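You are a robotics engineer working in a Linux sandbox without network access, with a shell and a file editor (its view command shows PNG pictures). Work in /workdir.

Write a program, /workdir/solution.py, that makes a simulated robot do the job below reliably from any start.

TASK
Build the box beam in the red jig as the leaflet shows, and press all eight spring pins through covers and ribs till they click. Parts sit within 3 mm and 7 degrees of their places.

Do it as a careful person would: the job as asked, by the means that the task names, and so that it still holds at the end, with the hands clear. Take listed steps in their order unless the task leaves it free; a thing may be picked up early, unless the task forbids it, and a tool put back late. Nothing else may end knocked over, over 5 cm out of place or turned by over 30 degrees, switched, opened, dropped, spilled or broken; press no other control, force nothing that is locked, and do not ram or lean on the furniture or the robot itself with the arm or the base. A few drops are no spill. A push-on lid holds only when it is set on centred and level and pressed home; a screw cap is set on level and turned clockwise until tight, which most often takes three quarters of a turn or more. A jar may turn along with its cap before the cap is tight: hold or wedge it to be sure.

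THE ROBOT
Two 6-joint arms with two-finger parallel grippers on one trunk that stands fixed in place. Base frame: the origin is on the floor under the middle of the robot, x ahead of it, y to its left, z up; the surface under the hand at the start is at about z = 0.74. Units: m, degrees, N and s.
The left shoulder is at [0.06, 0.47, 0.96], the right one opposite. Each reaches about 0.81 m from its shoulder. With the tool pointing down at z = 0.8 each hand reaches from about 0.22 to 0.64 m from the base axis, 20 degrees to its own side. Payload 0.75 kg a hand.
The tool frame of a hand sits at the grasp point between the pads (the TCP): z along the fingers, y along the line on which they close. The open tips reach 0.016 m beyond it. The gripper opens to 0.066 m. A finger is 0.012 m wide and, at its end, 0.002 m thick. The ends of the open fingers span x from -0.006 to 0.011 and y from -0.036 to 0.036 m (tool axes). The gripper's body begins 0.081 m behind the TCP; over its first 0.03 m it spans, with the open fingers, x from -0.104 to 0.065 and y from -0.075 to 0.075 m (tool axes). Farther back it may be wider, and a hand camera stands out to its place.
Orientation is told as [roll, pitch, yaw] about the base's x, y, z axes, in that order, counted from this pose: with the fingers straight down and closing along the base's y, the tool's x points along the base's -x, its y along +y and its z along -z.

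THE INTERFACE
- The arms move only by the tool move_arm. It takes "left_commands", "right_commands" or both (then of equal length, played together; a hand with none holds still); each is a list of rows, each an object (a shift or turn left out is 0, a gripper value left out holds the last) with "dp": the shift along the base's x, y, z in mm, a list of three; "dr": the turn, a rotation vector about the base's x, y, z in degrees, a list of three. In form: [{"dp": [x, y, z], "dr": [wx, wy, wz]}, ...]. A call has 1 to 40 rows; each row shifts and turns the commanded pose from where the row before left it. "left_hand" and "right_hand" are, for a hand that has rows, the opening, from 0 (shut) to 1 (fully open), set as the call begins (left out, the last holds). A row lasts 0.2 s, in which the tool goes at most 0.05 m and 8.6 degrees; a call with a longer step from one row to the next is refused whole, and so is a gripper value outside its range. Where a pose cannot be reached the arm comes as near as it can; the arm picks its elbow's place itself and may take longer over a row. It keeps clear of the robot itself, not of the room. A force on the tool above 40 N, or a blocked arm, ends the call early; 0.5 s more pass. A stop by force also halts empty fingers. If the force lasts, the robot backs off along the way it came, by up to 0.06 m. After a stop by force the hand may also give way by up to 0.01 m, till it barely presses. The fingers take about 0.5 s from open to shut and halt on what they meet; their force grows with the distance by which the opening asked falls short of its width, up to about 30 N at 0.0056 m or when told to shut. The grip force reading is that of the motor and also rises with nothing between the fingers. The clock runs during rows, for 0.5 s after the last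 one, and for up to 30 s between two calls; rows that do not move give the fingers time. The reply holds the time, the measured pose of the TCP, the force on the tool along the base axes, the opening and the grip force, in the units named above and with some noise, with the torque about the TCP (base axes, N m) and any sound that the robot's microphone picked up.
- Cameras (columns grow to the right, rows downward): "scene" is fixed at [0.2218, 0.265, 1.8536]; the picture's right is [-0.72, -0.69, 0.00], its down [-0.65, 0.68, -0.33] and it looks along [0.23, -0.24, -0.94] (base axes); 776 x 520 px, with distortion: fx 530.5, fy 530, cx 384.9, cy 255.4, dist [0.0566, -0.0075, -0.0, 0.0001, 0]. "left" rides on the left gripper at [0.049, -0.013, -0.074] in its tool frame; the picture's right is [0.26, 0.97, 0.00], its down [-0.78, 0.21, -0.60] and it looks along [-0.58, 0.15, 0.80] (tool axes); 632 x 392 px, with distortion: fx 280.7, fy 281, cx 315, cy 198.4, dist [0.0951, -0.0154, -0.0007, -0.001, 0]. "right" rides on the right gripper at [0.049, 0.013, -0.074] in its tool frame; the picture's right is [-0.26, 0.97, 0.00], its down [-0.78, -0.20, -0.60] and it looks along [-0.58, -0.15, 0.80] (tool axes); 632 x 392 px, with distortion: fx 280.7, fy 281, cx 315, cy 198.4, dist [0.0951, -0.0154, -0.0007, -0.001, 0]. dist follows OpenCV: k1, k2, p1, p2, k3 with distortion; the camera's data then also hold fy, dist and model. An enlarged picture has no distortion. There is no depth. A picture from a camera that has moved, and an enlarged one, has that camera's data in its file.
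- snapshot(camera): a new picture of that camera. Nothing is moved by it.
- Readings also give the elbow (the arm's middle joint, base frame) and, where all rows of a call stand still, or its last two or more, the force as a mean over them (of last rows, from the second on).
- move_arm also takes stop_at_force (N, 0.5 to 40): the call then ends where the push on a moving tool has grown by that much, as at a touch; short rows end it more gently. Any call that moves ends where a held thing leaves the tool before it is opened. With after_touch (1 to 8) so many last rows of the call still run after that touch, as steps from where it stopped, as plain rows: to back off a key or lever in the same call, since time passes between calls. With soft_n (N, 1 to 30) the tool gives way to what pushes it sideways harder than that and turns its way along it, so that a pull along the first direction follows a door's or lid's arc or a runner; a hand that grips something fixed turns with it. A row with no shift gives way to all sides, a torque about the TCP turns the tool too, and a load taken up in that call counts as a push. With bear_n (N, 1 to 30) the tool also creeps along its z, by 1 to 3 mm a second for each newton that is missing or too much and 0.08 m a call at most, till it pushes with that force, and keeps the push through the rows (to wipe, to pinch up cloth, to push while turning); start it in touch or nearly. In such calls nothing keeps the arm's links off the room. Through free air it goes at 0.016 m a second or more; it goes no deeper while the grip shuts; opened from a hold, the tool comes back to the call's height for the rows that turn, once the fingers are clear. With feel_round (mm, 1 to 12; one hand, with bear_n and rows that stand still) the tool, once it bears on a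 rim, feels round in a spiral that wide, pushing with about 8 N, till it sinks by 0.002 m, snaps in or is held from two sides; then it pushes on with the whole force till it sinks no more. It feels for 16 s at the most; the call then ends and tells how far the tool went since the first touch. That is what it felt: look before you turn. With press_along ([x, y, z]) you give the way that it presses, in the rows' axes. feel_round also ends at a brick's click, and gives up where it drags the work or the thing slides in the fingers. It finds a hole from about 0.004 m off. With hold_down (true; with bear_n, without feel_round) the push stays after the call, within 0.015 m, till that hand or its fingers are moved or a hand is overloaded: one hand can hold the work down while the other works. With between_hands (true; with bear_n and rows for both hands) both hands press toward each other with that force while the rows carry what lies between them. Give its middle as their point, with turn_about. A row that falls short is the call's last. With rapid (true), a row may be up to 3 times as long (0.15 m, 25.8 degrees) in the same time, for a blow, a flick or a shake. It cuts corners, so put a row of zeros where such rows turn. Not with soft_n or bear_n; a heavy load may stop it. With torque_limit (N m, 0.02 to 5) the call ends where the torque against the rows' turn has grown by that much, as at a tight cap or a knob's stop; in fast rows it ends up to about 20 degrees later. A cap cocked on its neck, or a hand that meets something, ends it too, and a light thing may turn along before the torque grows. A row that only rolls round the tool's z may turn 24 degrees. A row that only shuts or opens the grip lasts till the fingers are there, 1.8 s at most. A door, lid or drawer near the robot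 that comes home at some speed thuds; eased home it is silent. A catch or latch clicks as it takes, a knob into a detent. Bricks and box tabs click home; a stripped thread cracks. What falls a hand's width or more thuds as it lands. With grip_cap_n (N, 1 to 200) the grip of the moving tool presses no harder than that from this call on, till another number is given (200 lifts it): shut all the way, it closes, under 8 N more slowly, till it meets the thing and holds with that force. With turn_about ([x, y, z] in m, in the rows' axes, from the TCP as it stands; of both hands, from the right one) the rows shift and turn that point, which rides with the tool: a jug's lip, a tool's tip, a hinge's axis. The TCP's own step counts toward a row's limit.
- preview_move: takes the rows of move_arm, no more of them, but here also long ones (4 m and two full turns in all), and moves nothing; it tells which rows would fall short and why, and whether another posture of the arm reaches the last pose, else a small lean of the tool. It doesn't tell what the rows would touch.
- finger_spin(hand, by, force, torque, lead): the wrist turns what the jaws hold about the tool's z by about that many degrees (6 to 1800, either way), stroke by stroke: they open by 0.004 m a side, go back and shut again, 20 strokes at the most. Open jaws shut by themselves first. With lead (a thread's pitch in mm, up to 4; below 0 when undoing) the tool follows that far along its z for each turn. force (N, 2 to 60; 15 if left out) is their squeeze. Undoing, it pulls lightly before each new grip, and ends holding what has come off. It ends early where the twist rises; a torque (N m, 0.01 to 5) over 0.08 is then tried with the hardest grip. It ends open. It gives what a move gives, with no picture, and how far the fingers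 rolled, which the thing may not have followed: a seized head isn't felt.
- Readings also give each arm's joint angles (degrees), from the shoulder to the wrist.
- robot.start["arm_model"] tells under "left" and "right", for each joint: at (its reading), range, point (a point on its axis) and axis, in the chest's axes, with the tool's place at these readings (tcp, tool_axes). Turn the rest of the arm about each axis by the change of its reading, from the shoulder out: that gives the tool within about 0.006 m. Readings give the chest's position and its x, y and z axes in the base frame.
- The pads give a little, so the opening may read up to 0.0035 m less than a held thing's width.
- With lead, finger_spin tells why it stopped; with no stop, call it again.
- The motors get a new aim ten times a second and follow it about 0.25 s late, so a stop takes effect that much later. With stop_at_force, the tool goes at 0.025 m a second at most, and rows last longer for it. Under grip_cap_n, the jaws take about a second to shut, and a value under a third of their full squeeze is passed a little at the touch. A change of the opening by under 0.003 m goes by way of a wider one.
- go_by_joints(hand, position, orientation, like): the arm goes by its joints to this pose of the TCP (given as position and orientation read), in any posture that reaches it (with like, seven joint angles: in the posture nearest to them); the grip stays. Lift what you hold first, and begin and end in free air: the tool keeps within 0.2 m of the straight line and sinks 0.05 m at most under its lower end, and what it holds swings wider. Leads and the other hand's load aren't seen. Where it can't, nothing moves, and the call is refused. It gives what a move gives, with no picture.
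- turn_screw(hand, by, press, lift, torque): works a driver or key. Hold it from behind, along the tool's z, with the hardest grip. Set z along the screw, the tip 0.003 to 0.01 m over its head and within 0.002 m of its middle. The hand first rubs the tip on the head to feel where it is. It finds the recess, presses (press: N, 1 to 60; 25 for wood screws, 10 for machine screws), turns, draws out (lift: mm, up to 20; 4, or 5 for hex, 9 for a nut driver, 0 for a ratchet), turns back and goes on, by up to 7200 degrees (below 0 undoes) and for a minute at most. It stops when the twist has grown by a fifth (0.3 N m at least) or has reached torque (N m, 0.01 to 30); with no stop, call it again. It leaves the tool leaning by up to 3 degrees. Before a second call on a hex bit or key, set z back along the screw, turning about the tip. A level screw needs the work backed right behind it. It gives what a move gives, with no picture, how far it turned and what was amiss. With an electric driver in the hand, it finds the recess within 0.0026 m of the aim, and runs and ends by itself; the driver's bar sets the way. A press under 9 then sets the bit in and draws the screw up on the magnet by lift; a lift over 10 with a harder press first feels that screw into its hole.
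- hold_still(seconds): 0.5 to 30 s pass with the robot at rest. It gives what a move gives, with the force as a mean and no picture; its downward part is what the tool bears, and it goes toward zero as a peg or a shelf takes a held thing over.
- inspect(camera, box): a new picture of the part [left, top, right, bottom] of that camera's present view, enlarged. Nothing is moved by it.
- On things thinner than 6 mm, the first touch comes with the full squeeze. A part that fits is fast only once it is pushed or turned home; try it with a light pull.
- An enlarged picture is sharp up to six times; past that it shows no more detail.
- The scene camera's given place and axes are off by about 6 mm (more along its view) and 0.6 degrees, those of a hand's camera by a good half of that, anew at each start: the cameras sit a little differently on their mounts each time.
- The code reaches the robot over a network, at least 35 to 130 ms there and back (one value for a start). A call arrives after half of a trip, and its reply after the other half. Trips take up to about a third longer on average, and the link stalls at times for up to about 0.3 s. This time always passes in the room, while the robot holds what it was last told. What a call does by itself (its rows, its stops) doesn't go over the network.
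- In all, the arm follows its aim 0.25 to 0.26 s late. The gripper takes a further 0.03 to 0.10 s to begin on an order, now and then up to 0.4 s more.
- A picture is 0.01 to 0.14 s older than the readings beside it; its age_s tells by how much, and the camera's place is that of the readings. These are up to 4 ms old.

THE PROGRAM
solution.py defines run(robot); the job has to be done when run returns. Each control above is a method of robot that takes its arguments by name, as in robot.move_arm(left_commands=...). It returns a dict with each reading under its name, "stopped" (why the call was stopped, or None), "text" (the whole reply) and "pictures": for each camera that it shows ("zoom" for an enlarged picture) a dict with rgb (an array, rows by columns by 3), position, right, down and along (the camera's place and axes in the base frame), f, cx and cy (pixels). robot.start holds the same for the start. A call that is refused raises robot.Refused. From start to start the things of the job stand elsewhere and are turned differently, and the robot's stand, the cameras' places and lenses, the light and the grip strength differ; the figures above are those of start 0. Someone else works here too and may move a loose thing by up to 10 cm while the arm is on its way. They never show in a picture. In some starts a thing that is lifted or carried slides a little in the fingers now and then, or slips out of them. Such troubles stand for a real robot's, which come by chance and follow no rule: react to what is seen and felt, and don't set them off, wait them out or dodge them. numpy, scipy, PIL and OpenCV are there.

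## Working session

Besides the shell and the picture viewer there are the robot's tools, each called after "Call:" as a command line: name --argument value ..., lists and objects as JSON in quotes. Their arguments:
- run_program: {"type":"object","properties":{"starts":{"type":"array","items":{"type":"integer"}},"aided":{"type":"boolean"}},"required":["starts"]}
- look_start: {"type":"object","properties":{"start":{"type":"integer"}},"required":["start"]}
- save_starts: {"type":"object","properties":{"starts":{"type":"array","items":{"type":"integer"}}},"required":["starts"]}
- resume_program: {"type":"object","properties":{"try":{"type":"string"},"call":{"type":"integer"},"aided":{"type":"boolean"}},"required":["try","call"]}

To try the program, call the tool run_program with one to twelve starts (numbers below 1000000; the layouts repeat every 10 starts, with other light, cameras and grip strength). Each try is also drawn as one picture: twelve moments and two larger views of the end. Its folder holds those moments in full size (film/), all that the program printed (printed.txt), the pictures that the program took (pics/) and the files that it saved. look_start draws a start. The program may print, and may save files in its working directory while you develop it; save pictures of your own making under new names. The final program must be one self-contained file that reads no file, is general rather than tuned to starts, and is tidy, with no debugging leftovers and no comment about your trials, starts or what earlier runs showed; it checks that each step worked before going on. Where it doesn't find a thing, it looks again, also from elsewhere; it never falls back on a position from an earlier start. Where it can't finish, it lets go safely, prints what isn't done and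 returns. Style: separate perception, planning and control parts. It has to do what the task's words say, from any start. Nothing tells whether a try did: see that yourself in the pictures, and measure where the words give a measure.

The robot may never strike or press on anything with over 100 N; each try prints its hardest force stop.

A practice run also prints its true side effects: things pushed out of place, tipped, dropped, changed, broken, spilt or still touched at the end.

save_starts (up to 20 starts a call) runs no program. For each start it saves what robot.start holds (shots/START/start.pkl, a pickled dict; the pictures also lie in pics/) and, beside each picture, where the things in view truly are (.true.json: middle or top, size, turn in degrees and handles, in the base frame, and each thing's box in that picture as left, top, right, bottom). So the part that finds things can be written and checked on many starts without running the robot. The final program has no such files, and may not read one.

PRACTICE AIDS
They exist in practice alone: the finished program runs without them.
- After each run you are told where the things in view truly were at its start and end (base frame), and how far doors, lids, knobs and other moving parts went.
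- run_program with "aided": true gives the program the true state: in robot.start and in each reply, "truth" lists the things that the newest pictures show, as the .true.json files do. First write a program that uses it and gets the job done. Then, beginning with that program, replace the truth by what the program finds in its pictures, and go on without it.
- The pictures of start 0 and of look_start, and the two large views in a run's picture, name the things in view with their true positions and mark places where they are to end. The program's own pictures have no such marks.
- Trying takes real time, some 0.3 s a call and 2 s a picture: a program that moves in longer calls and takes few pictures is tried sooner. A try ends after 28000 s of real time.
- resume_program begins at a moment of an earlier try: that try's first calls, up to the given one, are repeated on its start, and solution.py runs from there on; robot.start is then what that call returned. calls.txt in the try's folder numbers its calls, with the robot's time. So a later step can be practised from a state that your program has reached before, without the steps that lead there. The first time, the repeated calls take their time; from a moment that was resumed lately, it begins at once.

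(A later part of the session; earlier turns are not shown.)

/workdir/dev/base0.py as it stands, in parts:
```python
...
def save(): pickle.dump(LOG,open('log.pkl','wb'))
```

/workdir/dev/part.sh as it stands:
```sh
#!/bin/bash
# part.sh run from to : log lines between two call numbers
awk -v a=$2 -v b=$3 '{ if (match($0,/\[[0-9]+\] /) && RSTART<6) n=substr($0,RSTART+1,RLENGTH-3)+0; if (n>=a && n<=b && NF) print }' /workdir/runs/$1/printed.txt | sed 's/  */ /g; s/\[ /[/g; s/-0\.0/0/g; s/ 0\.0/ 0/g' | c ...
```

```bash
cd /workdir; cat src/e_planning.py
```

```text
# ======================================================================================
# PLANNING: room for the hand, grasps, and ways from a part's place to its goal
# ======================================================================================

FULL_OPENING, EMPTY_WIDTH = 66.0, 0.45
PLATFORM = box_shape((-200, -620, 700), (190, 620, 835))
FREE_HEIGHT = TABLE + 100
HOVER = 35.0
EASY_TAKING, HARD_TAKING, HOPELESS = 5.0, 9.0, 16.0


@functools.lru_cache(maxsize=None)
def hand_shape(opening, side):
    """The room that a hand takes, in the tool's frame; all but the fingers have some to spare."""
    shape, half = Shape(), opening / 2
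    sections = [(16, -3, 8, 0, 2.2), (-34, -19, 19, 3, 21), (-45, -22, 27, 3, 23), (-76, -27, 27, 3, 26)]
    for sign in (1, -1):
        rings = [[(x, sign * (half + y), z) for x, y in rectangle(*sides)] for z, *sides in sections]
        shape.solids += [np.vstack(rings[:2]), np.vstack(rings[1:])]
    camera = -13 if side == "left" else 13
    for low, high in (((-32, -78, -110), (27, 78, -73)), ((-118, -28, -143), (-55, 28, -87)),
                      ((20, camera - 17, -100), (68, camera + 17, -66)), ((-58, -36, -235), (40, 36, -106))):
        shape.solid(rectangle(low[0], high[0], low[1], high[1]), 2, low[2], high[2])
    return shape


def hand_on_table(opening, side, tool):
    """The hand's shape, and the tool's pose lifted as far as the table would lift it."""
    hand = hand_shape(opening, side)
    return hand, shifted(tool, max(TABLE - carry(tool, hand.corners())[:, 2].min(), 0) * Z)


def depth_in(planes, points):
    """The least distance of the points from the convex solids; below zero inside."""
    if not len(planes) or not len(points):
        return np.inf
    return float((planes[..., :3] @ points.T.astype(np.float32) + planes[..., 3:]).max(1).min())


class Room:
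    """What a hand may run into above the table: some shapes, each a (shape, pose)."""

    def __init__(self, things):
        self.things = [(shape, at, inverse(at), carry(at, shape.corners())) for shape, at in things]
        self.low = np.array([corners.min(0) for *_, corners in self.things]).reshape(-1, 3)
        self.high = np.array([corners.max(0) for *_, corners in self.things]).reshape(-1, 3)

    def clearance(self, shape, at, enough=8.0):
        """How far a shape stays from everything, up to enough."""
        solids = [carry(at, solid) for solid in shape.solids]
        corners, back = np.vstack(solids), inverse(at)
        low, high = (np.array([extreme(solid, 0) for solid in solids]) for extreme in (np.min, np.max))
        meets = ((low[:, None] < self.high + enough) & (high[:, None] > self.low - enough)).all(2)
        least = enough
        for index in np.flatnonzero(meets.any(0)):
            other, there, from_there, _ = self.things[index]
            least = min(least, depth_in(other.planes(), carry(from_there, corners)),
                        depth_in(shape.planes()[meets[:, index]], carry(back @ there, other.ridges())))
        return least


def raised(model, tool, points, height):
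    """The tool lifted till these points of it are at that height, and drawn in as far as the reach asks."""
    tool = shifted(tool, max(height - carry(tool, points)[:, 2].min(), 0) * Z)
    inward = -model.outward(tool)
    for _ in range(40):
        if model.joints(tool)[2] > model.linkage.crook + 19:
            break
        tool = shifted(tool, 4 * inward)
    return tool


def stand_off(model, tool, carried, room, back=40.0):
    """The tool drawn back along its fingers, and lifted till all that it carries is clear: a place to look from."""
    tool = shifted(tool, -back * tool[:3, 2])
    for _ in range(20):
        tool = raised(model, shifted(tool, 5 * Z), np.zeros((1, 3)), 0)
        if all(room.clearance(shape, tool @ at, 15) >= 15 for shape, at in carried):
            break
    return tool


def straight(model, start, end, near):
    steps = int(np.linalg.norm(gap(start, end)) / 30) + 1
    return [model.joints(nudged(start, gap(start, end) * k / steps), near) for k in range(1, steps + 1)]


def plan_path(model, q, goal, carried, room):
    """Joint angles that lead to the goal: straight if it is near, else over the things.

    Carried is what rides on the tool, each a (shape, pose).
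    """
    points = np.vstack([carry(at, shape.corners()) for shape, at in carried])
    start, end = model.tool(q), model.joints(goal)
    if np.linalg.norm(gap(start, goal)) < 100 and np.abs(end - q).max() < 30:
        path = straight(model, start, goal, q)
        if all(room.clearance(shape, model.tool(step) @ at, 12) >= 12 for step in path for shape, at in carried):
            return path
    trials = []
    for height, draw in itertools.product((0, 30, 70, 130), (0, 60, 140)):
        ups = [raised(model, tool, points, FREE_HEIGHT + height) for tool in (start, goal)]
        ins = [shifted(up, draw * unit((model.linkage.shoulder - up[:3, 3]) * [1, 1, 0])) for up in ups]
        first, last = model.joints(ins[0], q), model.joints(ins[1], end)
        between = [model.tool(step) for step in np.linspace(first, last, int(np.abs(last - first).max() / 12) + 3)]
        least = min(min(carry(tool, points)[:, 2].min() - FREE_HEIGHT + 20 for tool in between),
                    min(room.clearance(shape, tool @ at, 25) - 15 for tool in between[1:-1] for shape, at in carried))
        path = straight(model, start, ups[0], q) + [first, last, model.joints(ups[1], end)]
        trials.append((least, path + straight(model, ups[1], goal, end)))
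        if least > 9:
            break
    return max(trials, key=lambda trial: trial[0])[1]


def paced(path, top=38.0, gain=9.0):
    """Samples of a path of joint angles, one a row, that gather speed gently and slow down for corners; then a rest."""
    legs = np.diff(path, axis=0) * [10, 10, 9, 5, 5, 5]
    lengths = np.linalg.norm(legs, axis=1) + 1e-6
    marks, real = np.r_[0, np.cumsum(lengths)], np.flatnonzero(lengths > 0.5)
    bends = np.linalg.norm(np.diff(legs[real] / lengths[real, None], axis=0), axis=1)
    corners, limits = np.r_[0, marks[real[1:]], marks[-1]], gain / np.r_[2, np.maximum(bends, gain / top), 2]
    along, speed = [0.0], 0.0
    while along[-1] < marks[-1]:
        speed = min(top, speed + gain, np.sqrt(limits ** 2 + 2 * gain * np.abs(corners - along[-1] - speed / 2)).min())
        along.append(along[-1] + speed)
    along = np.r_[along[1:], along[-1]] * marks[-1] / along[-1]
    return np.column_stack([np.interp(along, marks, angles) for angles in path.T])


def stance(model, target, tilt, swing, roll):
    """The rotation of a tool near the target that tilts away from the shoulder, is swung aside, and is rolled."""
    away = target - model.linkage.shoulder
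    return about_z(np.degrees(np.arctan2(away[1], away[0])) + swing) @ about_y(-tilt) @ POINTING_DOWN @ about_z(roll)


def viewpoint(model, target, distance, tilt, swing, roll, high=0.0):
    """A tool pose whose camera faces the target, or has it high in its picture, over the fingers."""
    rotation = stance(model, target, tilt, swing, roll)
    camera = pose(rotation=rotation) @ inverse(model.fingers)
    tool = pose(target - distance * unit(camera[:3, 2] - high * camera[:3, 1]) - camera[:3, 3], rotation)
    return raised(model, tool, hand_shape(FULL_OPENING, model.side).corners(), FREE_HEIGHT)


def best_view(model, target, distances, room, dislike):
    """The easiest free tool pose whose camera faces the target. Dislike gives a cost for the direction of the sight."""
    choices = []
    for distance, *angles in itertools.product(distances, range(0, 76, 15), range(-40, 41, 20), (-150, 150, 0)):
        tool = viewpoint(model, target, distance, *angles, 0.3)
        camera = tool @ inverse(model.fingers)
        sight = target - camera[:3, 3]
        if angle_between(sight, camera[:3, 2] - 0.3 * camera[:3, 1]) < 12 and sight[2] < -0.3 * distance:
            cost = model.strain(model.joints(tool)) + np.linalg.norm(sight) / 200 + dislike(unit(sight))
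            choices.append((cost, len(choices), tool))
    hand = hand_shape(FULL_OPENING, model.side)
    return next((tool for cost, _, tool in sorted(choices) if cost < 9 and room.clearance(hand, tool, 40) >= 40), None)


class Grasp:
    """A pinch of a part: the tool's pose in the part's frame, the pinched point and the width between the pads.

    A grasp that isn't fine only serves to move the part to another place on the table.
    The fingers may come up to the twist off square, and turn the part as they shut.
    """

    def __init__(self, tool, point, width, cost=0.0, fine=True, twist=0):
        self.tool, self.point, self.width = tool, np.array(point, float), width
        self.cost, self.fine, self.twist = cost, fine, twist

    def matches(self, width):
        return max(self.width - 4, EMPTY_WIDTH) < width < self.width + 3


def both_ways(*values):
    return [0] + [sign * value for value in values for sign in (1, -1)]


TILTS = both_ways(15, 25, 32, 37, 42, 47, 52, 58)


def fan(points, closing, up, width, floor, tilts=TILTS, **traits):
    """Pinches at some (point, cost), from above and tilted about the closing line, with the camera on either side.

    The fingers pass the point as far as they can while their lowest corner sinks no more than floor below it.
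    """
    grasps = []
    for (point, cost), tilt, flip in itertools.product(points, tilts, (1, -1)):
        toward, slope = -turn(tilt * closing) @ up, np.radians(abs(tilt))
        across = np.cross(flip * closing, toward)
        depth = min((floor - 5.5 * np.sin(slope)) / np.cos(slope), 8.0)
        tool = pose(point + (depth - 16) * toward - 2.5 * across, np.c_[across, flip * closing, toward])
        grasps.append(Grasp(tool, point, width, cost, **traits))
    return grasps


rough = functools.partial(fan, fine=False)


def side_on(grasps):
    """Adds a cost to those pinches in which the hand's camera would look along the part's z axis."""
    for grasp in grasps:
        grasp.cost += 1.5 * unit(carry(grasp.tool, (49, 0, -74)) - grasp.point)[2] ** 4
    return grasps


GRASPS = {
    CHANNEL: fan([((x, 0, 30), (x / 10) ** 2) for x in both_ways(10, 18)], Y, Z, 54, 12),
    RIB: fan([((0, y, 34), (y / 14) ** 2) for y in both_ways(8, 15)], X, Z, 18, 9, twist=15),
    BAFFLE: fan([((0, y, z), (y / 25) ** 2 + (z < 55) * 0.2) for y in both_ways(10, 19) for z in (57, 46)], X, Z, 2, 8),
    COVER: fan([((x, 0, 11), (x / 28) ** 2) for x in both_ways(15, 30, 45)], Y, Z, 15, 7, twist=46),
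    PIN: side_on(fan([((0, 0, 29), 0), ((0, 0, 32), 0.5), ((0, 0, 23), 0.3)], Y, -X, 12, 5.4, twist=48)),
}
ROUGH_GRASPS = {
    RIB: rough([((0, y, 38.5), 1) for y in both_ways(6)], X, Z, 18, 9, TILTS[5:], twist=42)
    + rough([((3, y, z), 0.5) for y in both_ways(15) for z in (0.8, 37)], Z, X, 2, 8, twist=52)
    + rough([((-8, 0, 34), 3)], Y, Z, 60, 9)
    + rough([((2, 0, 37), 1)], Y, X, 49, 5.5)
    + rough([((-8, 0, 16), 1)], Y, -X, 49, 9)
    + rough([((-8, 0, 12), 2)], Y, -Z, 49, 8)
    + rough([((0, y, 4), abs(y) / 10) for y in both_ways(12)], X, -Z, 18, 9, twist=15)
    + [grasp for up in (X, -X) for grasp in rough([((0, y, 19), 1) for y in both_ways(12)], Z, up, 38, 7.5)],
    BAFFLE: [grasp for up in (X, -X) for grasp in rough([((0, 0, 18), 1)], Y, up, 49, 1.5, TILTS[:5])]
    + rough([((0, y, 8), 1) for y in both_ways(12)], X, -Z, 2, 8)
    + [grasp for side in (1, -1) for grasp in rough([((0, 20 * side, z), 1) for z in (15, 35, 55)], X, side * Y, 2, 8)],
    COVER: rough([((x, 0, 1), 1 + (x / 28) ** 2) for x in both_ways(15, 30)], Y, -Z, 49, 8, twist=12),
    PIN: rough([((0, 0, 38), 2)], Y, -X, 14, 5.4, twist=36) + rough([((0, 0, 16), 2)], Y, -X, 12, 5.4, twist=14)
    + rough([((0, 0, 20), 1.2)], Y, -X, 12, 5.4, twist=36)
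    + [grasp for side in (1, -1)
       for grasp in rough([((0, 1.5 * side, PIN_LENGTH / 2), 1.5)], Z, -X, PIN_LENGTH, 5.4,
                          side * np.array(TILTS[1::2]))],
}
SIDE_GRASPS = {
    RIB: [grasp for side in (1, -1) for points, closing, width in (([(0, 34), (0, 4)], X, 18), ([(-8, 19)], X, 2),
                                                                   ([(0, 19)], Z, 38), ([(3, 37), (3, 0.8)], Z, 2))
          for grasp in rough([((x, 17 * side, z), 1.5) for x, z in points], closing, side * Y, width, 6)],
    COVER: rough([((x, 0, 4), 1 + (x / 28) ** 2) for x in both_ways(15, 45)], Y, Z, 49, 4)
    + [grasp for side in (1, -1)
       for grasp in rough([((x, 19 * side, 1), 1 + (x / 28) ** 2) for x in both_ways(15, 45)], Z, side * Y, 2, 6)
       + rough([((54 * side, 0, 11), 3)], Y, side * X, 15, 8)],
}
SPARES = (20, 12, 7)
TWISTS = {
    RIB: [(skew, 0) for skew in both_ways(15, 30, 42, 52)],
    COVER: [(skew, 0) for skew in both_ways(12, 24, 36, 46)],
    PIN: [(skew, roll) for roll in both_ways(14, 26, 36) for skew in both_ways(12, 24, 36, 48)
          if abs(skew) + abs(roll) <= 50],
}


class Reach:
    """What each grasp of a part costs one arm at each of some poses. Crowding is looked into only when asked.

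    With twists there is one pose, and the hand comes skewed about the upright and rolled about the part's z axis
    by each of these pairs of angles; the closing fingers then turn the part square.
    """

    def __init__(self, model, kind, grasps, poses, room, spares, lift=HOVER * Z, twists=((0, 0),), held=False):
        self.model, self.kind, self.grasps, self.room, self.spares, self.held = model, kind, grasps, room, spares, held
        self.poses, self.twists = np.repeat(poses, len(twists), 0), np.tile(twists, (len(poses), 1))
        self.tools = self.poses[:, None] @ np.array([grasp.tool for grasp in grasps])
        pivots = carry(poses[0], [grasp.point for grasp in grasps])
        for place in np.flatnonzero(self.twists.any(1)):
            rotation = about_z(self.twists[place, 0]) @ turn(self.twists[place, 1] * poses[0][:3, 2])
            self.tools[place, :, :3] = rotation @ self.tools[place, :, :3]
            self.tools[place, :, :3, 3] += pivots - pivots @ rotation.T
        lifted = pose(lift) @ self.tools
        self.cost = (model.strain(model.joints(self.tools)) + model.strain(model.joints(lifted))) / 2
        self.cost += ((self.twists != 0) + (self.twists / [24, 14]) ** 2).sum(1, keepdims=True)
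        self.cost[np.abs(self.twists).max(1, keepdims=True) > [grasp.twist for grasp in grasps]] = np.inf
        self.cost += (np.maximum(np.degrees(np.arccos(-self.tools[..., 2, 2].clip(-1, 1))) - 52, 0) / 8) ** 2
        floor = TABLE - 2 - 3 * held - np.abs(self.twists[:, 1:]) / 25
        for width in {grasp.width for grasp in grasps}:
            corners = hand_shape(width, model.side).corners()
            lowest = (self.tools[..., 2, :3] @ corners.T).min(-1) + self.tools[..., 2, 3]
            self.cost[(lowest < floor) & [grasp.width == width for grasp in grasps]] = np.inf
        self.own, self.fine = np.array([grasp.cost for grasp in grasps]), np.array([grasp.fine for grasp in grasps])
< truncated lines 277-427 >
...d.centre), (x, y, 920))
             for lean in leans for yaw in range(0, 360, 30) for x, y in ((340, 0), (400, 50), (400, -50))]
    return spots, np.array([0.7 * (spot[2, 2] < 0.9) + 3 * (kind is not BAFFLE) for spot in spots])


def pressing_move(models, at, room):
    """The best pinch of a standing pin's plunger in which the fingers' lowest corners bear on its collar."""
    collar, grasps, moves = PIN_COLLAR * Z, [], []
    for grasp in fan([(collar, 0)], Y, Z, 7, 0)[2:]:
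        corner = min(([x, 0, 16] for x in (-2.5, 7.5)), key=lambda corner: grasp.tool[2, :3] @ corner)
        tool = shifted(grasp.tool, collar - carry(grasp.tool, corner))
        grasps.append(Grasp(tool, collar, 7, (angle_between(tool[:3, 2], -Z) / 40) ** 2))
    poses = [at @ level_pose((0, 0, 0), yaw) for yaw in range(0, 180, 12)]
    for model in models:
        reach = Reach(model, PIN, grasps, poses, room, (14, 9), 15 * Z, held=True)
        index, cost = reach.easiest()
        if np.isfinite(cost):
            moves.append(Move(cost, reach, index, at))
            moves[-1].approach = inverse(at) @ reach.tools[reach.cost[:, index].argmin(), index]
    return min(moves, key=Move.rank, default=None)


class Push:
    """A push with shut fingers: the tool's pose at its beginning, its way, and where the part should end.

    It has a cost of its own, and that of getting hold of the part afterwards.
    """

    def __init__(self, own, afterwards, side, approach, way, outcome):
        self.own, self.afterwards = own, afterwards
        self.side, self.approach, self.way, self.outcome = side, approach, way, outcome

    def cost(self):
        return self.own + self.afterwards


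def pushed(kind, at, room, contact, way):
    """Where a part goes if a fingertip that touches it at a point goes a level way; None if it would jam.

    A pin doesn't swing round the fingertip as the others do: it rolls on, in a wide arc round its thinner end.
    """
    inertia = (np.ptp(kind.shape.corners(), axis=0) ** 2).sum() / 16
    contact = carry(inverse(at), contact)
    for step in [way / 6] * 6:
        middle = kind.middle(at)
        lever = (carry(at, contact) - middle) * [1, 1, 0]
        slide = step if kind is PIN else (inertia * step + lever * (lever @ step)) / (inertia + lever @ lever)
        spin = np.cross(at[:3, 2], slide) * Z / 220 if kind is PIN else np.cross(lever, slide) / inertia
        at = pose(middle + slide, turn(np.degrees(spin))) @ shifted(at, -middle)
    asides = [0 * way] + [length * about_z(angle) @ unit(way) for length in (3, 7) for angle in (0, 45, -45, 90, -90)]
    ends = (shifted(at, aside) for aside in asides)
    return next((end for end in ends if room.clearance(kind.shape, end, 1) > -0.5), None)


def pushing_tools(model, contact):
    """Poses of the shut hand in which its fingertips are over a point, and as low as that point."""
    rotations = np.array([stance(model, contact, tilt, swing, roll) for tilt in (0, 12, 22, 30, 37, 43, 49, 55)
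                          for swing in range(-60, 61, 15) if tilt or not swing for roll in range(-150, 151, 30)])
    tips = hand_shape(0, model.side).solids[0][:4] @ rotations.transpose(0, 2, 1)
    return np.array([pose(contact - [*tip.mean(0)[:2], tip[:, 2].min()], rotation)
                     for tip, rotation in zip(tips, rotations)])


def push_start(model, kind, at, room, contact, way):
    """The best pose of the shut hand beside a point of a part from which it can go that way, and its cost."""
    hand, own, tools = hand_shape(0, model.side), Room([(kind.shape, at)]), pushing_tools(model, contact)
    costs = sum(model.strain(model.joints(pose(by) @ tools)) for by in (-8 * unit(way), way, HOVER * Z)) / 3
    costs[(tools[:, 2, :3] @ hand.corners().T).min(1) + tools[:, 2, 3] < TABLE] = np.inf
    choices, stops = [(np.inf, 0, None)], int(np.linalg.norm(way) / 5) + 2
    for k in [k for k in np.argsort(costs + np.arange(len(tools)) / 400)[:90] if costs[k] < 9]:
        starts = (shifted(tools[k], -back * unit(way)) for back in (4, 6, 9, 13, 18))
        start = next((start for start in starts
                      if all(own.clearance(hand, shifted(start, rise * Z), 2) > 1.2 for rise in (0, 8, 20))), None)
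        if start is None:
            continue
        extremes = np.array([shifted(start, by) for by in (-2 * Z, HOVER * Z, way + 4 * unit(way))])
        least, strain = 4, model.strain(model.joints(extremes))
        for by in (0 * Z, way, 8 * Z, 20 * Z, way + 8 * Z, *np.linspace(0 * Z, way, stops)[1:-1]):
            least = min(least, room.clearance(hand, shifted(start, by), 4)) if least > 0.5 else 0
        if least > 0.5 and np.isfinite(strain).all():
            choices.append((strain.mean() / 2 + (4 - least) ** 2 / 4, k, start))
            if least > 3 or len(choices) > 8:
                break
    cost, _, start = min(choices)
    return cost, start


def pushing_points(kind, at):
    """Points round a part's foot, each with a direction in which it can be pushed there."""
    corners, points = carry(at, kind.shape.corners()), []
    if kind is PIN:
        along, middle = unit(at[:3, 2] * [1, 1, 0]), np.r_[kind.middle(at)[:2], corners[:, 2].min()]
        return ([(middle + 2 * along - 6 * across, across) for across in (np.cross(Z, along), np.cross(along, Z))]
                + [(middle - PIN_LENGTH / 2 * end, about_z(swing) @ end)
                   for end in (along, -along) for swing in (0, 22, -22)])
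    outline = np.insert(cv2.convexHull(corners[:, :2].astype(np.float32))[:, 0], 2, corners[:, 2].min(), axis=1)
    for a, b in zip(outline, np.roll(outline, -1, 0)):
        for point in np.linspace(a, b, int(np.linalg.norm(b - a) / 10) + 3)[1:-1]:
            if all(np.linalg.norm(point - other) > 0.12 * np.ptp(outline, axis=0).max() for other, _ in points):
                points.append((point, unit(np.cross(Z, b - a))))
    return [(point, about_z(swing) @ inward) for point, inward in points for swing in (0, 25, -25)]


def push_options(models, kind, at, room, table_edge):
    """For each point and direction the push of the best length, as (point, way, outcome); the most promising first."""
    options = []
    for contact, direction in pushing_points(kind, at):
        outcomes = []
        for length in (12, 22, 35, 55):
            outcome = pushed(kind, at, room, contact, length * direction)
            if outcome is None or abs(gap(at, outcome)[5]) > 65 or kind.middle(outcome)[0] < table_edge + 40:
                break
            sources = takings(models, kind, outcome, room, twisted=False)
            ease = min(min((source.cost + source.own).min() for source in sources), HOPELESS)
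            outcomes.append((ease - room.clearance(kind.shape, outcome, 20) / 4 + length / 30, length, outcome))
        options += [(score, contact, length * direction, outcome) for score, length, outcome in sorted(outcomes)[:1]]
    return [option[1:] for option in sorted(options, key=lambda option: option[0])]


def freeing_push(models, kind, at, room, table_edge, tried=0, further=1):
    """A push after which, or after further ones, a part can be taken well. Once some were tried, others are chosen.

    The fingers easily glance off a pin's end, so a push there counts as harder.
    """
    pushes, tall = [], np.ptp(carry(at, kind.shape.corners())[:, 2]) > 10
    for contact, way, outcome in push_options(models, kind, at, room, table_edge):
        for model, height in itertools.product(models, (1.5, 5, 8)[:1 + 2 * tall]):
            cost, start = push_start(model, kind, at, room, contact + height * Z, way)
            if start is not None:
                ends = (pushed(kind, at, room, contact, share * way) for share in (0.75, 1.2))
                costs = [np.inf if end is None else taking_cost(models, kind, end, room, HOPELESS) for end in ends]
                endwise = kind is PIN and abs(unit(way) @ at[:3, 2]) > 0.7
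                pushes.append(Push(cost + height / 10 + 2 * endwise, np.minimum(costs, HOPELESS).mean(), model.side,
                                   inverse(at) @ start, way + 4 * unit(way), outcome))
                break
        if len(pushes) >= 8 + tried or sum(push.cost() < 3 for push in pushes) > tried:
            break
    pushes.sort(key=Push.cost)
    for push in pushes[:4] if pushes and further and pushes[0].cost() > 8 else []:
        following = freeing_push(models, kind, push.outcome, room, table_edge, 0, further - 1)
        push.afterwards = min(push.afterwards, following.cost() + 1 if following else np.inf)
    return sorted(pushes, key=Push.cost)[tried % len(pushes)] if pushes else None


def free_table(room, nearest):
    """Places on the near part of the table, from that x on, and how far each lies from the things round it."""
    places = np.array([(x, y) for x in np.arange(nearest, 520, 22) for y in range(-396, 397, 22)])
    free = np.full(len(places), 200.0)
    for shape, _, _, corners in room.things:
        if shape is not PLATFORM:
            outline = cv2.convexHull(corners[:, :2].astype(np.float32))
            free = np.minimum(free, [-cv2.pointPolygonTest(outline, tuple(place), True) for place in places])
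    return places, free


def table_spots(kind, room, table_edge):
    """Poses in which a part can be set down on free table, and a cost for being near other things."""
    radius = np.linalg.norm(carry(kind.rests[0], kind.shape.corners())[:, :2], axis=1).max()
    places, free = free_table(room, table_edge + radius + 15)
    costs = (np.maximum(radius + 45 - free, 0) / 30) ** 2 + (places[:, 0] < table_edge + radius + 30) * 0.2
    chosen = []
    for k in np.argsort(costs + np.abs(places[:, 1]) / 300):
        if free[k] > 0.7 * radius + 12 and all(np.linalg.norm(places[k] - places[j]) > 30 for j in chosen):
            chosen.append(k)
    spots = [(level_pose((*places[k], TABLE), yaw) @ kind.rests[0], costs[k], free[k] > radius + 10)
             for k in chosen[:36] for yaw in range(0, 360 // len(kind.twins), 18)]
    spots = [(at, cost) for at, cost, roomy in spots if roomy or room.clearance(kind.shape, at, 10) >= 10]
    return [at for at, _ in spots], np.array([cost for _, cost in spots])


def dropping_tool(model, room, table_edge):
    """The hand pointing down, with its fingertips just over the freest part of the table that it reaches with ease."""
    places, free = free_table(room, table_edge + 60)
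    tools = np.array([pose((*place, TABLE + 17), POINTING_DOWN) for place in places])
    strain = model.strain(model.joints(pose(50 * Z) @ tools))
    return tools[np.argmin(strain - np.minimum(free, places[:, 0] - table_edge - 30).clip(None, 90) / 10)]


def walled_off(at, channel):
    """Whether a place is behind the beam and midway between the arms: a pin that rolls there is soon out of reach."""
    return at[0, 3] > channel[0, 3] + 55 and abs(at[1, 3]) < 160


def stands_in_hole(at, home):
    return np.linalg.norm((at - home)[:2, 3]) < 3 and at[2, 3] - home[2, 3] < 11 and angle_between(at[:3, 2], Z) < 12


def sunk(at, home):
    """Whether a pin is deeper in its hole than it gets without being pressed."""
    return np.linalg.norm((at - home)[:2, 3]) < 6 and at[2, 3] - home[2, 3] < 5.5


class Goal:
    """A part's place in the beam: the poses that fill it, and how far above them the part first meets the rest."""

    def __init__(self, kind, in_channel, rise):
        self.kind, self.in_channel, self.rise = kind, in_channel, rise

    def filled(self, channel):
        return self.kind.shape, channel @ self.in_channel

    def poses(self, channel):
        turns = [level_pose((0, 0, 0), yaw) for yaw in range(0, 360, 12)] if self.kind is PIN else self.kind.twins
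        return [channel @ self.in_channel @ twin for twin in turns]


class Planner:
    """Finds the first carry of the cheapest way that takes a part to its goal.

    If other goals come first, the part is laid ready for the time when their parts are in the room too.
    """

    def __init__(self, models, goal, earlier_goals, channel, shapes, table_edge):
        self.models, self.goal, self.kind, self.table_edge = models, goal, goal.kind, table_edge
        self.room, self.later_room = Room(shapes), Room(shapes + [other.filled(channel) for other in earlier_goals])
        self.poses, self.due = goal.poses(channel), not earlier_goals
        self.ends = [self.end(model, GRASPS[self.kind]) for model in models]

    def end(self, model, grasps, held=False):
        """The grasps at the goal. A cover is rolled toward the far wall there, which takes more reach."""
        lift = (self.goal.rise + 12) * Z + 18 * X * (self.kind is COVER)
        return Reach(model, self.kind, grasps, self.poses, self.later_room, (4,), lift, held=held)

    def from_table(self, at, failures):
        sources = takings(self.models, self.kind, at, self.room, failures)
        moves = [direct_move(source, self.end(source.model, source.grasps)) for source in sources * self.due]
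        return self.best(sources, list(filter(None, moves)))

    def from_hand(self, model, grasp):
        source = Reach(model, self.kind, [grasp], self.poses[:1], self.room, (4,), held=True)
        source.cost[:], source.openings[0, 0] = 0, None
        move = self.due and direct_move(source, self.end(model, [grasp], held=True))
        return move if move and move.cost < 8 else self.best([source], [move] if move else [])

    def best(self, sources, moves):
        """The best of these moves, and of those that lead to the goal by way of the table or of the other hand."""
        def limit():
            return min([move.rank() for move in moves], default=60)

        sources = [source for source in sources if np.isfinite(source.easiest()[1])]
        if sources and self.kind is not BAFFLE and limit() > 0.3:
            poses, costs = table_spots(self.kind, self.later_room, self.table_edge)
            takes = [(Reach(end.model, self.kind, end.grasps, poses, self.later_room, (20,)), end)
                     for end in self.ends if poses and np.isfinite(end.cost).any()]
            for source in sources * bool(takes):
                put = Reach(source.model, self.kind, source.grasps, poses, self.room, (20,), held=source.held)
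                for take, end in takes:
                    moves += filter(None, [staged_move(source, put, take, end, costs, limit())])
        if self.kind in (RIB, BAFFLE, COVER) and limit() > (0.3 if self.kind is BAFFLE else 6):
            poses, costs = meeting_spots(self.kind)
            for source, end in itertools.product(sources, self.ends):
                if end.model is not source.model:
                    give, take = (Reach(reach.model, self.kind, reach.grasps, poses, Room([]), (20,), 0 * Z)
                                  for reach in (source, end))
                    moves += filter(None, [handed_move(source, give, take, end, costs, limit())])
        return min(moves, key=Move.rank, default=None)
```

View /workdir/runs/059_start618/v139.jpg

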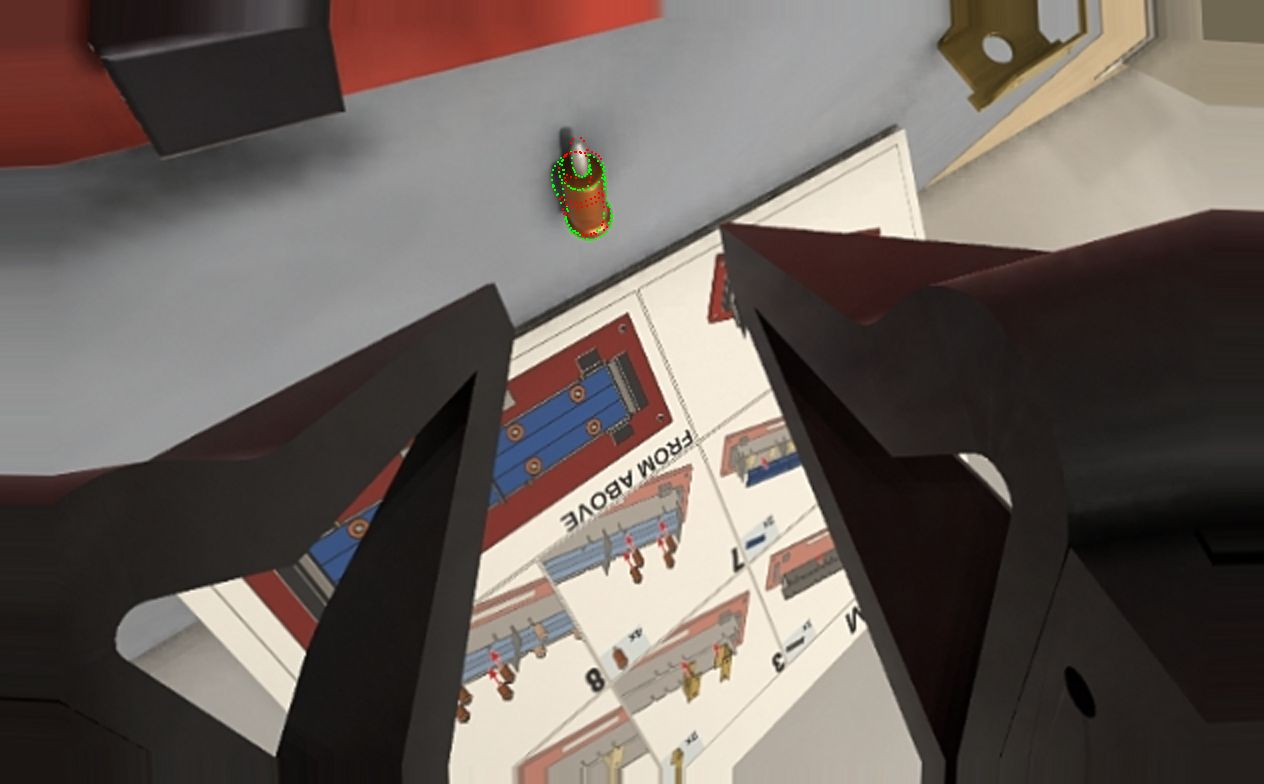

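```bash
cd /workdir; dev/part.sh 059_start618 135 150 220 | grep -v SURVEY; sed -n 138,150p runs/059_start618/calls.txt | cut -c1-250; ls runs/059_start618/pics | head -60; sed -n 275,430p src/e_planning.py
```

```text
 [137] resting_fit 0.61/0.56 n61 d [-2.4 0.6 -0.6 0.1 -0.2 -0.2] TRUE[-2.2 -1.8 0]
 [137] resting_fit 0.37/0.24 n63 d [-2.4 0.6 0.2 0.3 -0.7 3.2] TRUE[4.0 -0.7 0.4]
PUSH pin [663. -29. 746.] by right t55L way [12. 11. 0.]
 [139] resting_fit 0.60/0.54 n61 d [0.1 0.3 -0.3 0.1 -0.2 -0.2] TRUE[-2.0 -1.6 0.4]
 [139] resting_fit 0.38/0.27 n64 d [-0.2 -0.1 0 0 -0.1 2.9] TRUE[3.9 -0.7 0.5]
 [140] glide [-0.3 -0.9 -1.4 -0.2 0.3 0.1]
 [141] step h4 [0.4 -0.1 3.1] rot 0.4
 [142] step h0 [0.4 -0.3 -1.0] rot 0.4
 [143] glide [1.0 -1.6 -0.7 -0.2 0 -0.3]
 [144] glide [0.5 -1.0 0 -0.2 -0.1 -0.4]
 [145] step h0 [0.6 -1.0 -0.1] rot 0.5
 [146] glide [0.9 -1.2 -0.2 0 -0.2 -0.2]
PUSH pin [665. -25. 746.] by right t49L way [16. -1. 0.]
138 319.5 s move_arm
139 319.6 s snapshot
140 324.3 s move_arm
141 325.2 s move_arm
142 326.0 s move_arm
143 327.8 s move_arm
144 329.7 s move_arm
145 330.7 s move_arm
146 332.9 s move_arm
147 341.4 s move_arm
148 344.2 s move_arm
149 344.2 s inspect
150 344.3 s inspect
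000_left.json
000_left.png
000_right.json
000_right.png
000_scene.json
000_scene.png
008_zoom.json
008_zoom.png
009_zoom.json
009_zoom.png
010_zoom.json
010_zoom.png
011_zoom.json
011_zoom.png
012_zoom.json
012_zoom.png
013_zoom.json
013_zoom.png
014_zoom.json
014_zoom.png
015_zoom.json
015_zoom.png
016_zoom.json
016_zoom.png
017_zoom.json
017_zoom.png
018_zoom.json
018_zoom.png
022_left.json
022_left.png
024_left.json
024_left.png
027_left.json
027_left.png
031_left.json
031_left.png
034_left.json
034_left.png
037_left.json
037_left.png
044_right.json
044_right.png
047_right.json
047_right.png
050_right.json
050_right.png
054_right.json
054_right.png
057_right.json
057_right.png
060_right.json
060_right.png
067_right.json
067_right.png
075_right.json
075_right.png
078_right.json
078_right.png
086_right.json
086_right.png
            self.cost[(lowest < floor) & [grasp.width == width for grasp in grasps]] = np.inf
        self.own, self.fine = np.array([grasp.cost for grasp in grasps]), np.array([grasp.fine for grasp in grasps])
        self.openings = {}

    def check(self, place, index):
        """Adds the cost of crowding and picks the opening; tells whether that had been done before."""
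        if (place, index) in self.openings:
            return True
        own = Room([] if self.held else [(self.kind.shape, self.poses[place])])
        tool, choices = self.tools[place, index], []
        width, skewed, side = self.grasps[index].width, self.twists[place, 0] != 0, self.model.side
        for rank, spare in enumerate((18, 26, 38, 54) if skewed else self.spares):
            opening = min(width + spare, FULL_OPENING)
            (hand, landed), least = hand_on_table(opening, side, tool), 5.0
            for above in (shifted(landed, rise * Z) for rise in (0, 10, 24)):
                least = min(least, self.room.clearance(hand, above, 5.0))
                if least < 0.2 or own.clearance(hand, above, 3.0) < (1.7 if skewed else 0.8):
                    break
            else:
                shutting = (self.room.clearance(*hand_on_table(part, side, tool), 1)
                            for part in np.arange(opening - 8, width, -8))
                if landed[2, 3] < tool[2, 3] + 9 and all(clearance > 0 for clearance in shutting):
                    choices.append((0.3 * rank + ((5 - least) / 3) ** 2, opening))
                    if least >= 5:
                        break
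        if choices and skewed:
            squared = tool @ inverse(self.grasps[index].tool)
            choices = choices if self.room.clearance(self.kind.shape, squared, 1.0) > 0 else []
        crowding, self.openings[place, index] = min(choices, default=(np.inf, None))
        self.cost[place, index] += crowding
        return False

    def check_best(self, index):
        return self.check(self.cost[:, index].argmin(), index)

    def easiest(self, limit=np.inf):
        """The cheapest grasp that has room, and its cost; that is infinite if none stays under the limit."""
        while True:
            total = self.cost.min(0) + self.own
            index = total.argmin()
            if not total[index] < limit:
                return index, np.inf
            if self.check_best(index):
                return index, total[index]


def takings(models, kind, at, room, failures=0, twisted=True):
    """For each arm, the ways to take a part up from where it lies. Each failure brings other ways to the fore."""
    grasps = GRASPS[kind] + ROUGH_GRASPS.get(kind, []) + ([] if kind.lies_flat(at) else SIDE_GRASPS.get(kind, []))
    grasps = [grasp for grasp in grasps if at[2, :3] @ grasp.tool[:3, 2] < -0.35] or grasps
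    twists = TWISTS[kind] if twisted and kind in TWISTS else [(0, 0)]
    sources = [Reach(model, kind, grasps, [at], room, SPARES, twists=twists) for model in models]
    for source in sources * (failures > 1):
        source.cost += 3 * np.random.default_rng(failures).random(len(source.grasps))
    for source in sources * (kind is CHANNEL):
        loads = [source.model.linkage.loads(q, kind.weight)[1] for q in source.model.joints(source.tools[0])]
        source.cost += (np.maximum(np.array(loads) + 0.6 - SHOULDER_STRENGTH, 0) / 0.6) ** 2
    return sources


def taking_cost(models, kind, at, room, limit=np.inf):
    return min(source.easiest(limit)[1] for source in takings(models, kind, at, room))


class Move:
    """One carry of a part: who takes it and how, and whether it goes to its goal, the table or the other hand."""

    def __init__(self, cost, source, index, destination, final=False, taker=None):
        place, grasp = source.cost[:, index].argmin(), source.grasps[index]
        self.cost, self.side = cost, source.model.side
        self.twist, self.taking_cost = source.twists[place], source.cost[place, index]
        fine = grasp.fine and not (source.kind is PIN and self.twist.any())
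        self.grasp = Grasp(grasp.tool, grasp.point, grasp.width, 0, fine, grasp.twist)
        self.approach = inverse(source.poses[place]) @ source.tools[place, index]
        self.opening = source.openings[place, index]
        self.destination, self.final, self.taker = destination, final, taker

    def rank(self):
        return self.cost - 2.5 * self.final

    def still_fits(self, model, kind, at, room):
        """Whether the grasp is about as good with the part in this pose; the opening is picked anew."""
        reach = Reach(model, kind, [self.grasp], [at], room, SPARES, twists=[self.twist])
        reach.check(0, 0)
        self.opening = reach.openings[0, 0]
        return reach.cost[0, 0] < self.taking_cost + 2.5


def direct_move(source, goal):
    """Takes the part to its goal in the grasp in which it is picked up; the goal has the source's grasps."""
    while True:
        twisted = source.twists[source.cost.argmin(0)].any(1)
        total = source.cost.min(0) + goal.cost.min(0) + source.own + 3 * twisted
        total[~source.fine | twisted & (source.kind is PIN)] = np.inf
        index = total.argmin()
        if not np.isfinite(total[index]):
            return None
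        if source.check_best(index) and goal.check_best(index):
            return Move(total[index], source, index, goal.poses[goal.cost[:, index].argmin()], final=True)


def staged_move(source, put, take, goal, spot_costs, limit):
    """Sets the part down where an arm can take it again in a grasp that suits the goal."""
    while True:
        first, second = source.cost.min(0) + source.own / 2 + put.cost, take.cost + goal.cost.min(0) + goal.own
        total = first.min(1) + second.min(1) + spot_costs
        spot = total.argmin()
        if not total[spot] < limit:
            return None
        one, two = first[spot].argmin(), second[spot].argmin()
        if source.check_best(one) and goal.check_best(two) and put.check(spot, one) and take.check(spot, two):
            return Move(total[spot], source, one, put.poses[spot])


def handed_move(source, give, take, goal, spot_costs, limit):
    """Holds the part out so that the other hand can take it in a grasp that suits the goal.

    From a rough grasp any fine one is a gain, even if it doesn't suit the goal.
    """
    meeting = np.full((len(give.grasps), len(take.grasps)), np.inf)
    for giving, taking in zip(give.cost + spot_costs[:, None], take.cost):
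        meeting = np.minimum(meeting, giving[:, None] + taking)
    meeting[give.tools[0, :, :3, 2] @ take.tools[0, :, :3, 2].T > 0.3] = np.inf
    tried, detour = set(), np.where(source.fine, np.inf, 8)[:, None]
    while True:
        picking = source.cost.min(0) + source.own / 2
        total = meeting + picking[:, None] + np.minimum(goal.cost.min(0), detour) + goal.own
        one, two = np.unravel_index(total.argmin(), total.shape)
        if not total[one, two] < limit:
            return None
        if not (source.check_best(one) and goal.check_best(two)):
            continue
        spot = (give.cost[:, one] + take.cost[:, two] + spot_costs).argmin()
        opening = min(take.grasps[two].width + 16, FULL_OPENING)
        if (one, two) in tried:
            taking = Reach(take.model, take.kind, [take.grasps[two]], [take.poses[spot]], take.room, (16,))
            taking.openings[0, 0] = opening
            return Move(total[one, two], source, one, give.poses[spot], taker=Move(0, taking, 0, None))
        giver = Room([(hand_shape(min(give.grasps[one].width + 16, FULL_OPENING), give.model.side),
                       give.tools[spot, one])])
        hand, tool = hand_shape(opening, take.model.side), take.tools[spot, two]
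        least = 12
        for by in (0 * Z, -20 * tool[:3, 2], -45 * tool[:3, 2], 20 * give.tools[spot, one, :3, 2], 12 * Z, -12 * Z):
            least = min(least, giver.clearance(hand, shifted(tool, by), 12)) if least > 4 else 0
        meeting[one, two] += ((12 - least) / 6) ** 2 if least > 4 else np.inf
        tried.add((one, two))


def meeting_spots(kind):
    """Poses in which a part can be held out between the arms, and a cost for not being upright."""
    ups = [up for up in itertools.product((0, 1, -1), repeat=3) if any(up)]
    leans = [turn(unit(np.cross(up, Z) + 1e-6 * X) * angle_between(up, Z)) for up in ups]
    spots = [shifted(pose(rotation=about_z(yaw) @ lean) @ pose(-kind.centre), (x, y, 920))
             for lean in leans for yaw in range(0, 360, 30) for x, y in ((340, 0), (400, 50), (400, -50))]
    return spots, np.array([0.7 * (spot[2, 2] < 0.9) + 3 * (kind is not BAFFLE) for spot in spots])
```

```bash
cd /workdir; python3 - <<'E'
from PIL import Image
ims=[Image.open(f'runs/059_start618/v{n}.jpg') for n in ('067','089')]
w,h=ims[0].size
o=Image.new('RGB',(w,2*h))
for i,im in enumerate(ims): o.paste(im,(0,i*h))
o=o.resize((w*3//4,h*3//2)); o.save('/tmp/two.png')
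E
dev/part.sh 059_start618 64 96 200 | grep -v SURVEY; cat dev/tail.py | head -150
```

```text
 [64] grip 32 -> 31.4 force 0
 [65] glide [1.1 0.9 1.4 0.1 -0.2 -0.1]
PICK pin [643. -54. 746.] by right t41L o32 w14 sk[36 -14] cost 10.5 final False
 [67] resting_fit 0.46/0.35 n94 d [-0.9 0.8 -0.4 0 0 -0.6] TRUE[0.1 -1.2 0.2]
 [67] resting_fit 0.30/0.26 n94 d [-0.1 0.9 0.1 0.2 0.4 -0.8] TRUE[-4.6 1.3 0.4]
 [68] glide [0.5 0.1 0.5 0.2 0.1 -0.3]
 [69] step h7 [-0.3 0.9 6.0] rot 0.7
 [70] step h0 [-0.4 0.9 1.8] rot 0.4
 [71] grip 0 -> 0 force 25.3
 [72] grip 32 -> 31.6 force 0.2
!! [72] the fingers shut to 0 mm on the pin
the fingers shut to 0 mm on the pin
 [73] glide [1.7 -2.7 0.2 0.1 -0.1 -0.4]
PICK pin [654. -29. 746.] by right t44L o26 w14 sk[0 0] cost 6.9 final False
 [89] resting_fit 0.52/0.48 n79 d [-2.4 0.3 -0.2 0.1 -0.1 1.1] TRUE[-1.5 -3.2 0.2]
 [89] resting_fit 0.30/0.25 n75 d [-4.2 -0.8 -0.3 0 0 -2.7] TRUE[-7.3 -8.7 0.2]
 [90] glide [0.1 -0.6 -3.0 -0.3 0.1 -0.1]
 [91] step h4 [0.1 -0.6 2.8] rot 0.3
 [92] step h0 [1.1 -0.3 2.6] rot 0.3
 [93] grip 0 -> 6.5 force 7.1
!! [93] the fingers shut to 6 mm on the pin
the fingers shut to 6 mm on the pin
 [94] move_arm: stopped in row 8 (right hand): the held thing left the tool; the commanded pose is now the measured one
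!! [94] the right arm's move ended early: stopped in row 8 (right hand): the held thing left the tool; the commanded pose is now the measured one
the right arm's move ended early: stopped in row 8 (right hand): the held thing left the tool; the commanded pose is now the measured one
 [95] glide [5.9 2.9 18.3 1.1 -1.4 -0.3]
PUSH pin [666. -32. 746.] by right t49L way [16. -1. 0.]
# ---------------- development only ----------------
import pickle,time,traceback,sys,os,io
np.set_printoptions(precision=2,suppress=True,linewidth=170)
class Spy:
    def __init__(s,robot,n=0): s._r=robot; s.n=n; s.start=robot.start; s.Refused=robot.Refused; s.last=robot.start; s.truth=None
    def __getattr__(s,name):
        f=getattr(s._r,name)
        def call(**k):
            r=f(**k); s.n+=1; s.last=r if 'time' in r else s.last
            if r.get('truth'): s.truth=r['truth']
            extra=[l for l in r['text'].splitlines() if 'stops so far' not in l and any(w in l.lower() for w in ('heard','sound','click','thud','stop','short','felt','sank'))]
            if extra: print('   [%d] %s: %s'%(s.n,name,' / '.join(extra)[:400]))
            return r
        return call
G=globals(); SPY=[None]; QUIET=[True]; KEEP=[False]; VIEWS=[]
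NAMED={k:v for k,v in G.items() if isinstance(v,(Kind,type))}
NAMED.update({k+'.shape':v.shape for k,v in list(NAMED.items()) if isinstance(v,Kind)}); NAMED.update({'goal%d'%i:g for i,g in enumerate(GOALS)})
IDS={id(v):k for k,v in NAMED.items()}
class P(pickle.Pickler):
    def persistent_id(s,o): return 'robot' if o is SPY[0] else IDS.get(id(o))
class U(pickle.Unpickler):
    def persistent_load(s,k): return SPY[0] if k=='robot' else NAMED[k]
def checkpoint(job,k):
    for a in job.bench.arms: a.reply={x:v for x,v in a.reply.items() if x!='pictures'}
    P(open('ck_%d.pkl'%SPY[0].n,'wb')).dump((job,k)); print('=== checkpoint call %d (goal %s) t=%.0f cpu=%.0f'%(SPY[0].n,k,SPY[0].last['time'],time.process_time()))
def overlay(view,items,scale=1,img=None):
    im=cv2.resize(view.rgb[:,:,::-1],None,fx=scale,fy=scale,interpolation=cv2.INTER_CUBIC).copy() if img is None else img
    for shape,at,*rest in items:
        t=Trace(view,shape,at,rest[0] if rest else (),count=2000)
        if not len(t.points): continue
        px,n,_=t.linearise(at); off,st=t.match(px,n,1.5)
        for p,o,s in zip(px,off,st):
            c=(0,255,0) if s>0.3 and abs(o)<1.3 else (0,0,255)
            q=((p+0.5)*scale-0.5).round().astype(int); im[q[1],q[0]]=c
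            if scale>1: im[q[1]:q[1]+2,q[0]:q[0]+2]=c
    return im
_fit=fit_shape; _lik=likeliest_fit; IM={}; HOLD=[]
def f1(v): return '['+' '.join('%.1f'%x for x in v)+']'
def draw(view,shape,at,screens):
    n=SPY[0].n
    if view.size[0]<800:
        IM[n]=overlay(view,[(shape,at,screens)],2,IM.get(n)); cv2.imwrite('v%03d.jpg'%n,IM[n],[1,80])
        for m in [m for m in IM if m!=n]: del IM[m]
def keep(who,name,views,shape,guess,spread,screens,at):
    if KEEP[0]: P(open('fits.pkl','ab')).dump((SPY[0].n,who,name,[(cv2.imencode('.jpg',v.rgb,[1,97])[1],v.f,v.middle,v.camera,v.screens) for v in views],shape,guess,spread,screens,at))
def true_off(kind,at):
    T=[1000*np.array(t['centre']) for t in (SPY[0].truth or []) if kind.name in t['name'] and 'centre' in t]
    if not T: return ''
    d=min((kind.middle(at)-t for t in T),key=np.linalg.norm)
    return ' TRUE'+f1(d) if np.linalg.norm(d)<40 else ''
def likeliest_fit(views,kind,guess,spreads,screens=()):
    HOLD.clear(); fit=_lik(views,kind,guess,spreads,screens); who=sys._getframe(1).f_code.co_name
    print('   [%d] %s #%d %s d %s%s'%(SPY[0].n,who.replace('check_',''),HOLD.index(fit),' '.join('%.2f/%.2f'%(f.support,f.firmness) for f in HOLD),f1(gap(guess,fit.at)),true_off(kind,fit.at)))
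    draw(views[-1],kind.shape,fit.at,screens); keep(who,kind.name,views,kind.shape,guess,spreads,screens,fit.at)
    return fit
def fit_shape(views,shape,guess,spread,screens=(),tries=6):
    fit=_fit(views,shape,guess,spread,screens,tries); who=sys._getframe(1).f_code.co_name
    if who=='<genexpr>' or who=='<listcomp>': who=sys._getframe(2).f_code.co_name
    if who=='likeliest_fit': HOLD.append(fit)
    elif not QUIET[0] and who not in('best_resting_fit','leaning_fit','tumbled_fits'):
        name=IDS.get(id(shape),'beam').split('.')[0]
        print('   [%d] %s %.2f/%.2f n%d d %s%s'%(SPY[0].n,who,fit.support,fit.firmness,fit.points,f1(gap(guess,fit.at)),true_off(G[name],fit.at) if name in G else ''))
        draw(views[0],shape,fit.at,screens); keep(who,name,views,shape,guess,spread,screens,fit.at)
    return fit
def trace(cls,name,say):
    f=getattr(cls,name)
    def g(s,*a,**k):
        r=f(s,*a,**k)
        if not QUIET[0]: print(say(s,r,*a,**k))
        return r
    setattr(cls,name,g)
def before(cls,name,say):
    f=getattr(cls,name)
    def g(s,*a,**k):
        print(say(s,*a,**k)); return f(s,*a,**k)
    setattr(cls,name,g)
def tilt(t): return 't%.0f%s'%(angle_between(t[:3,2],-Z),'H' if t[2,0]>0 else 'L')
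trace(Arm,'step_to',lambda s,r,goal,point,height,free=True,**k:'   [%d] step h%.0f %s rot %.1f'%(SPY[0].n,height,f1(-s.miss(goal,point)),np.linalg.norm(gap(goal,s.tool)[3:])))
trace(Arm,'glide',lambda s,r,*t,**k:'   [%d] glide %s'%(SPY[0].n,f1(gap(t[-1],s.tool))))
trace(Arm,'grip',lambda s,r,o,*a:'   [%d] grip %s -> %.1f force %.1f'%(SPY[0].n,o,s.width,s.reading('grasp_force')))
before(Hands,'pick_up',lambda s,th,m:'PICK %s %s by %s %s o%s w%s sk%s cost %.1f final %s'%(th.kind.name,th.kind.middle(th.at).round(),m.side,tilt(th.at@m.approach),m.opening,m.grasp.width,m.twist,m.cost,m.final))
before(Hands,'set_down',lambda s,a,d:'SET DOWN %s %s'%(d[:3,3].round(),tilt(d@inverse(a.load.in_hand))))
before(Hands,'hand_over',lambda s,a,m:'HAND OVER %s %s %s'%(m.destination[:3,3].round(),tilt(m.destination@inverse(a.load.in_hand)),tilt(m.destination@m.taker.approach)))
before(Hands,'build_in',lambda s,a,g,d:'BUILD IN %s %s by %s %s bend %.0f'%(g.kind.name,g.in_channel[:3,3],a.side,tilt(d@inverse(a.load.in_hand)),a.model.joints(d@inverse(a.load.in_hand))[2]-a.linkage.crook))
_send=Arm.send
def send(s,commands,*a,**k):
    q0,aim0,c0=s.q.copy(),s.aim.copy(),s.command.copy()
    try: return _send(s,commands,*a,**k)
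    finally:
        pickle.dump(dict(n=SPY[0].n,side=s.side,who=sys._getframe(1).f_code.co_name,q0=q0,aim0=aim0,c0=c0,commands=np.array(commands),c1=s.command,aim=s.aim,q=s.q,payload=s.payload,astray=s.astray,free=sys._getframe(1).f_locals.get('free',True),
                         F=s.reading('ft_force'),M=s.reading('moment'),terms=s.slack.terms.copy(),raw=s.reading('joint angles')),open('moves.pkl','ab')) if KEEP[0] else 0
Arm.send=send
def resumed(robot):
    """resume_program: the checkpoint is named in /workdir/dev/resume.txt"""
    if robot.start['time']<1: return None
    path=open('/workdir/dev/resume.txt').read().strip(); SPY[0].n=int(path.split('_')[-1][:-4])
    return U(open(path,'rb')).load()
trace(Bench,'survey',lambda s,r:'SURVEY '+' '.join('%s%s%s'%(t.kind.name[:3],t.kind.middle(t.at).round().astype(int),'LOST' if t.state=='lost' else '') for t in s.things if t.state in('loose','lost')))
trace(Arm,'press',lambda s,r,f:'   [%d] press %d at %s F %s w %.1f'%(SPY[0].n,f,f1(s.tool[:3,3]),f1(s.reading('ft_force')),s.width))
before(Hands,'push',lambda s,th,p:'PUSH %s %s by %s %s way %s'%(th.kind.name,th.kind.middle(th.at).round(),p.side,tilt(th.at@p.approach),p.way.round()))
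before(Hands,'discard',lambda s,a:'DISCARD %s'%a.load.kind.name)
before(Hands,'press_home',lambda s,th,d:'PRESS HOME %s'%f1(gap(d,th.at)))
trace(Bench,'look_at',lambda s,r,t,*a:'   [%d] look_at %s %s'%(SPY[0].n,t.round(),'none' if r is None else 'from %s'%(r.camera[:3,3]-t).round()))
_search=Bench.search
def search(s):
    if s.of(None,'lost'): print('SEARCH',[t.kind.name for t in s.of(None,'lost')])
    return _search(s)
Bench.search=search
_setback=Setback.__init__
def sb(s,*a): print('!! [%d] %s'%(SPY[0].n,str(a[0])[:150])); _setback(s,*a)
Setback.__init__=sb
trace(Bench,'find_leaning',lambda s,r,v,th,*a:'   [%d] LEANING %s %s %s %s %s'%(SPY[0].n,th.kind.name,r,th.state,f1(th.kind.middle(th.at)),f1(th.at[2,:3])))
```

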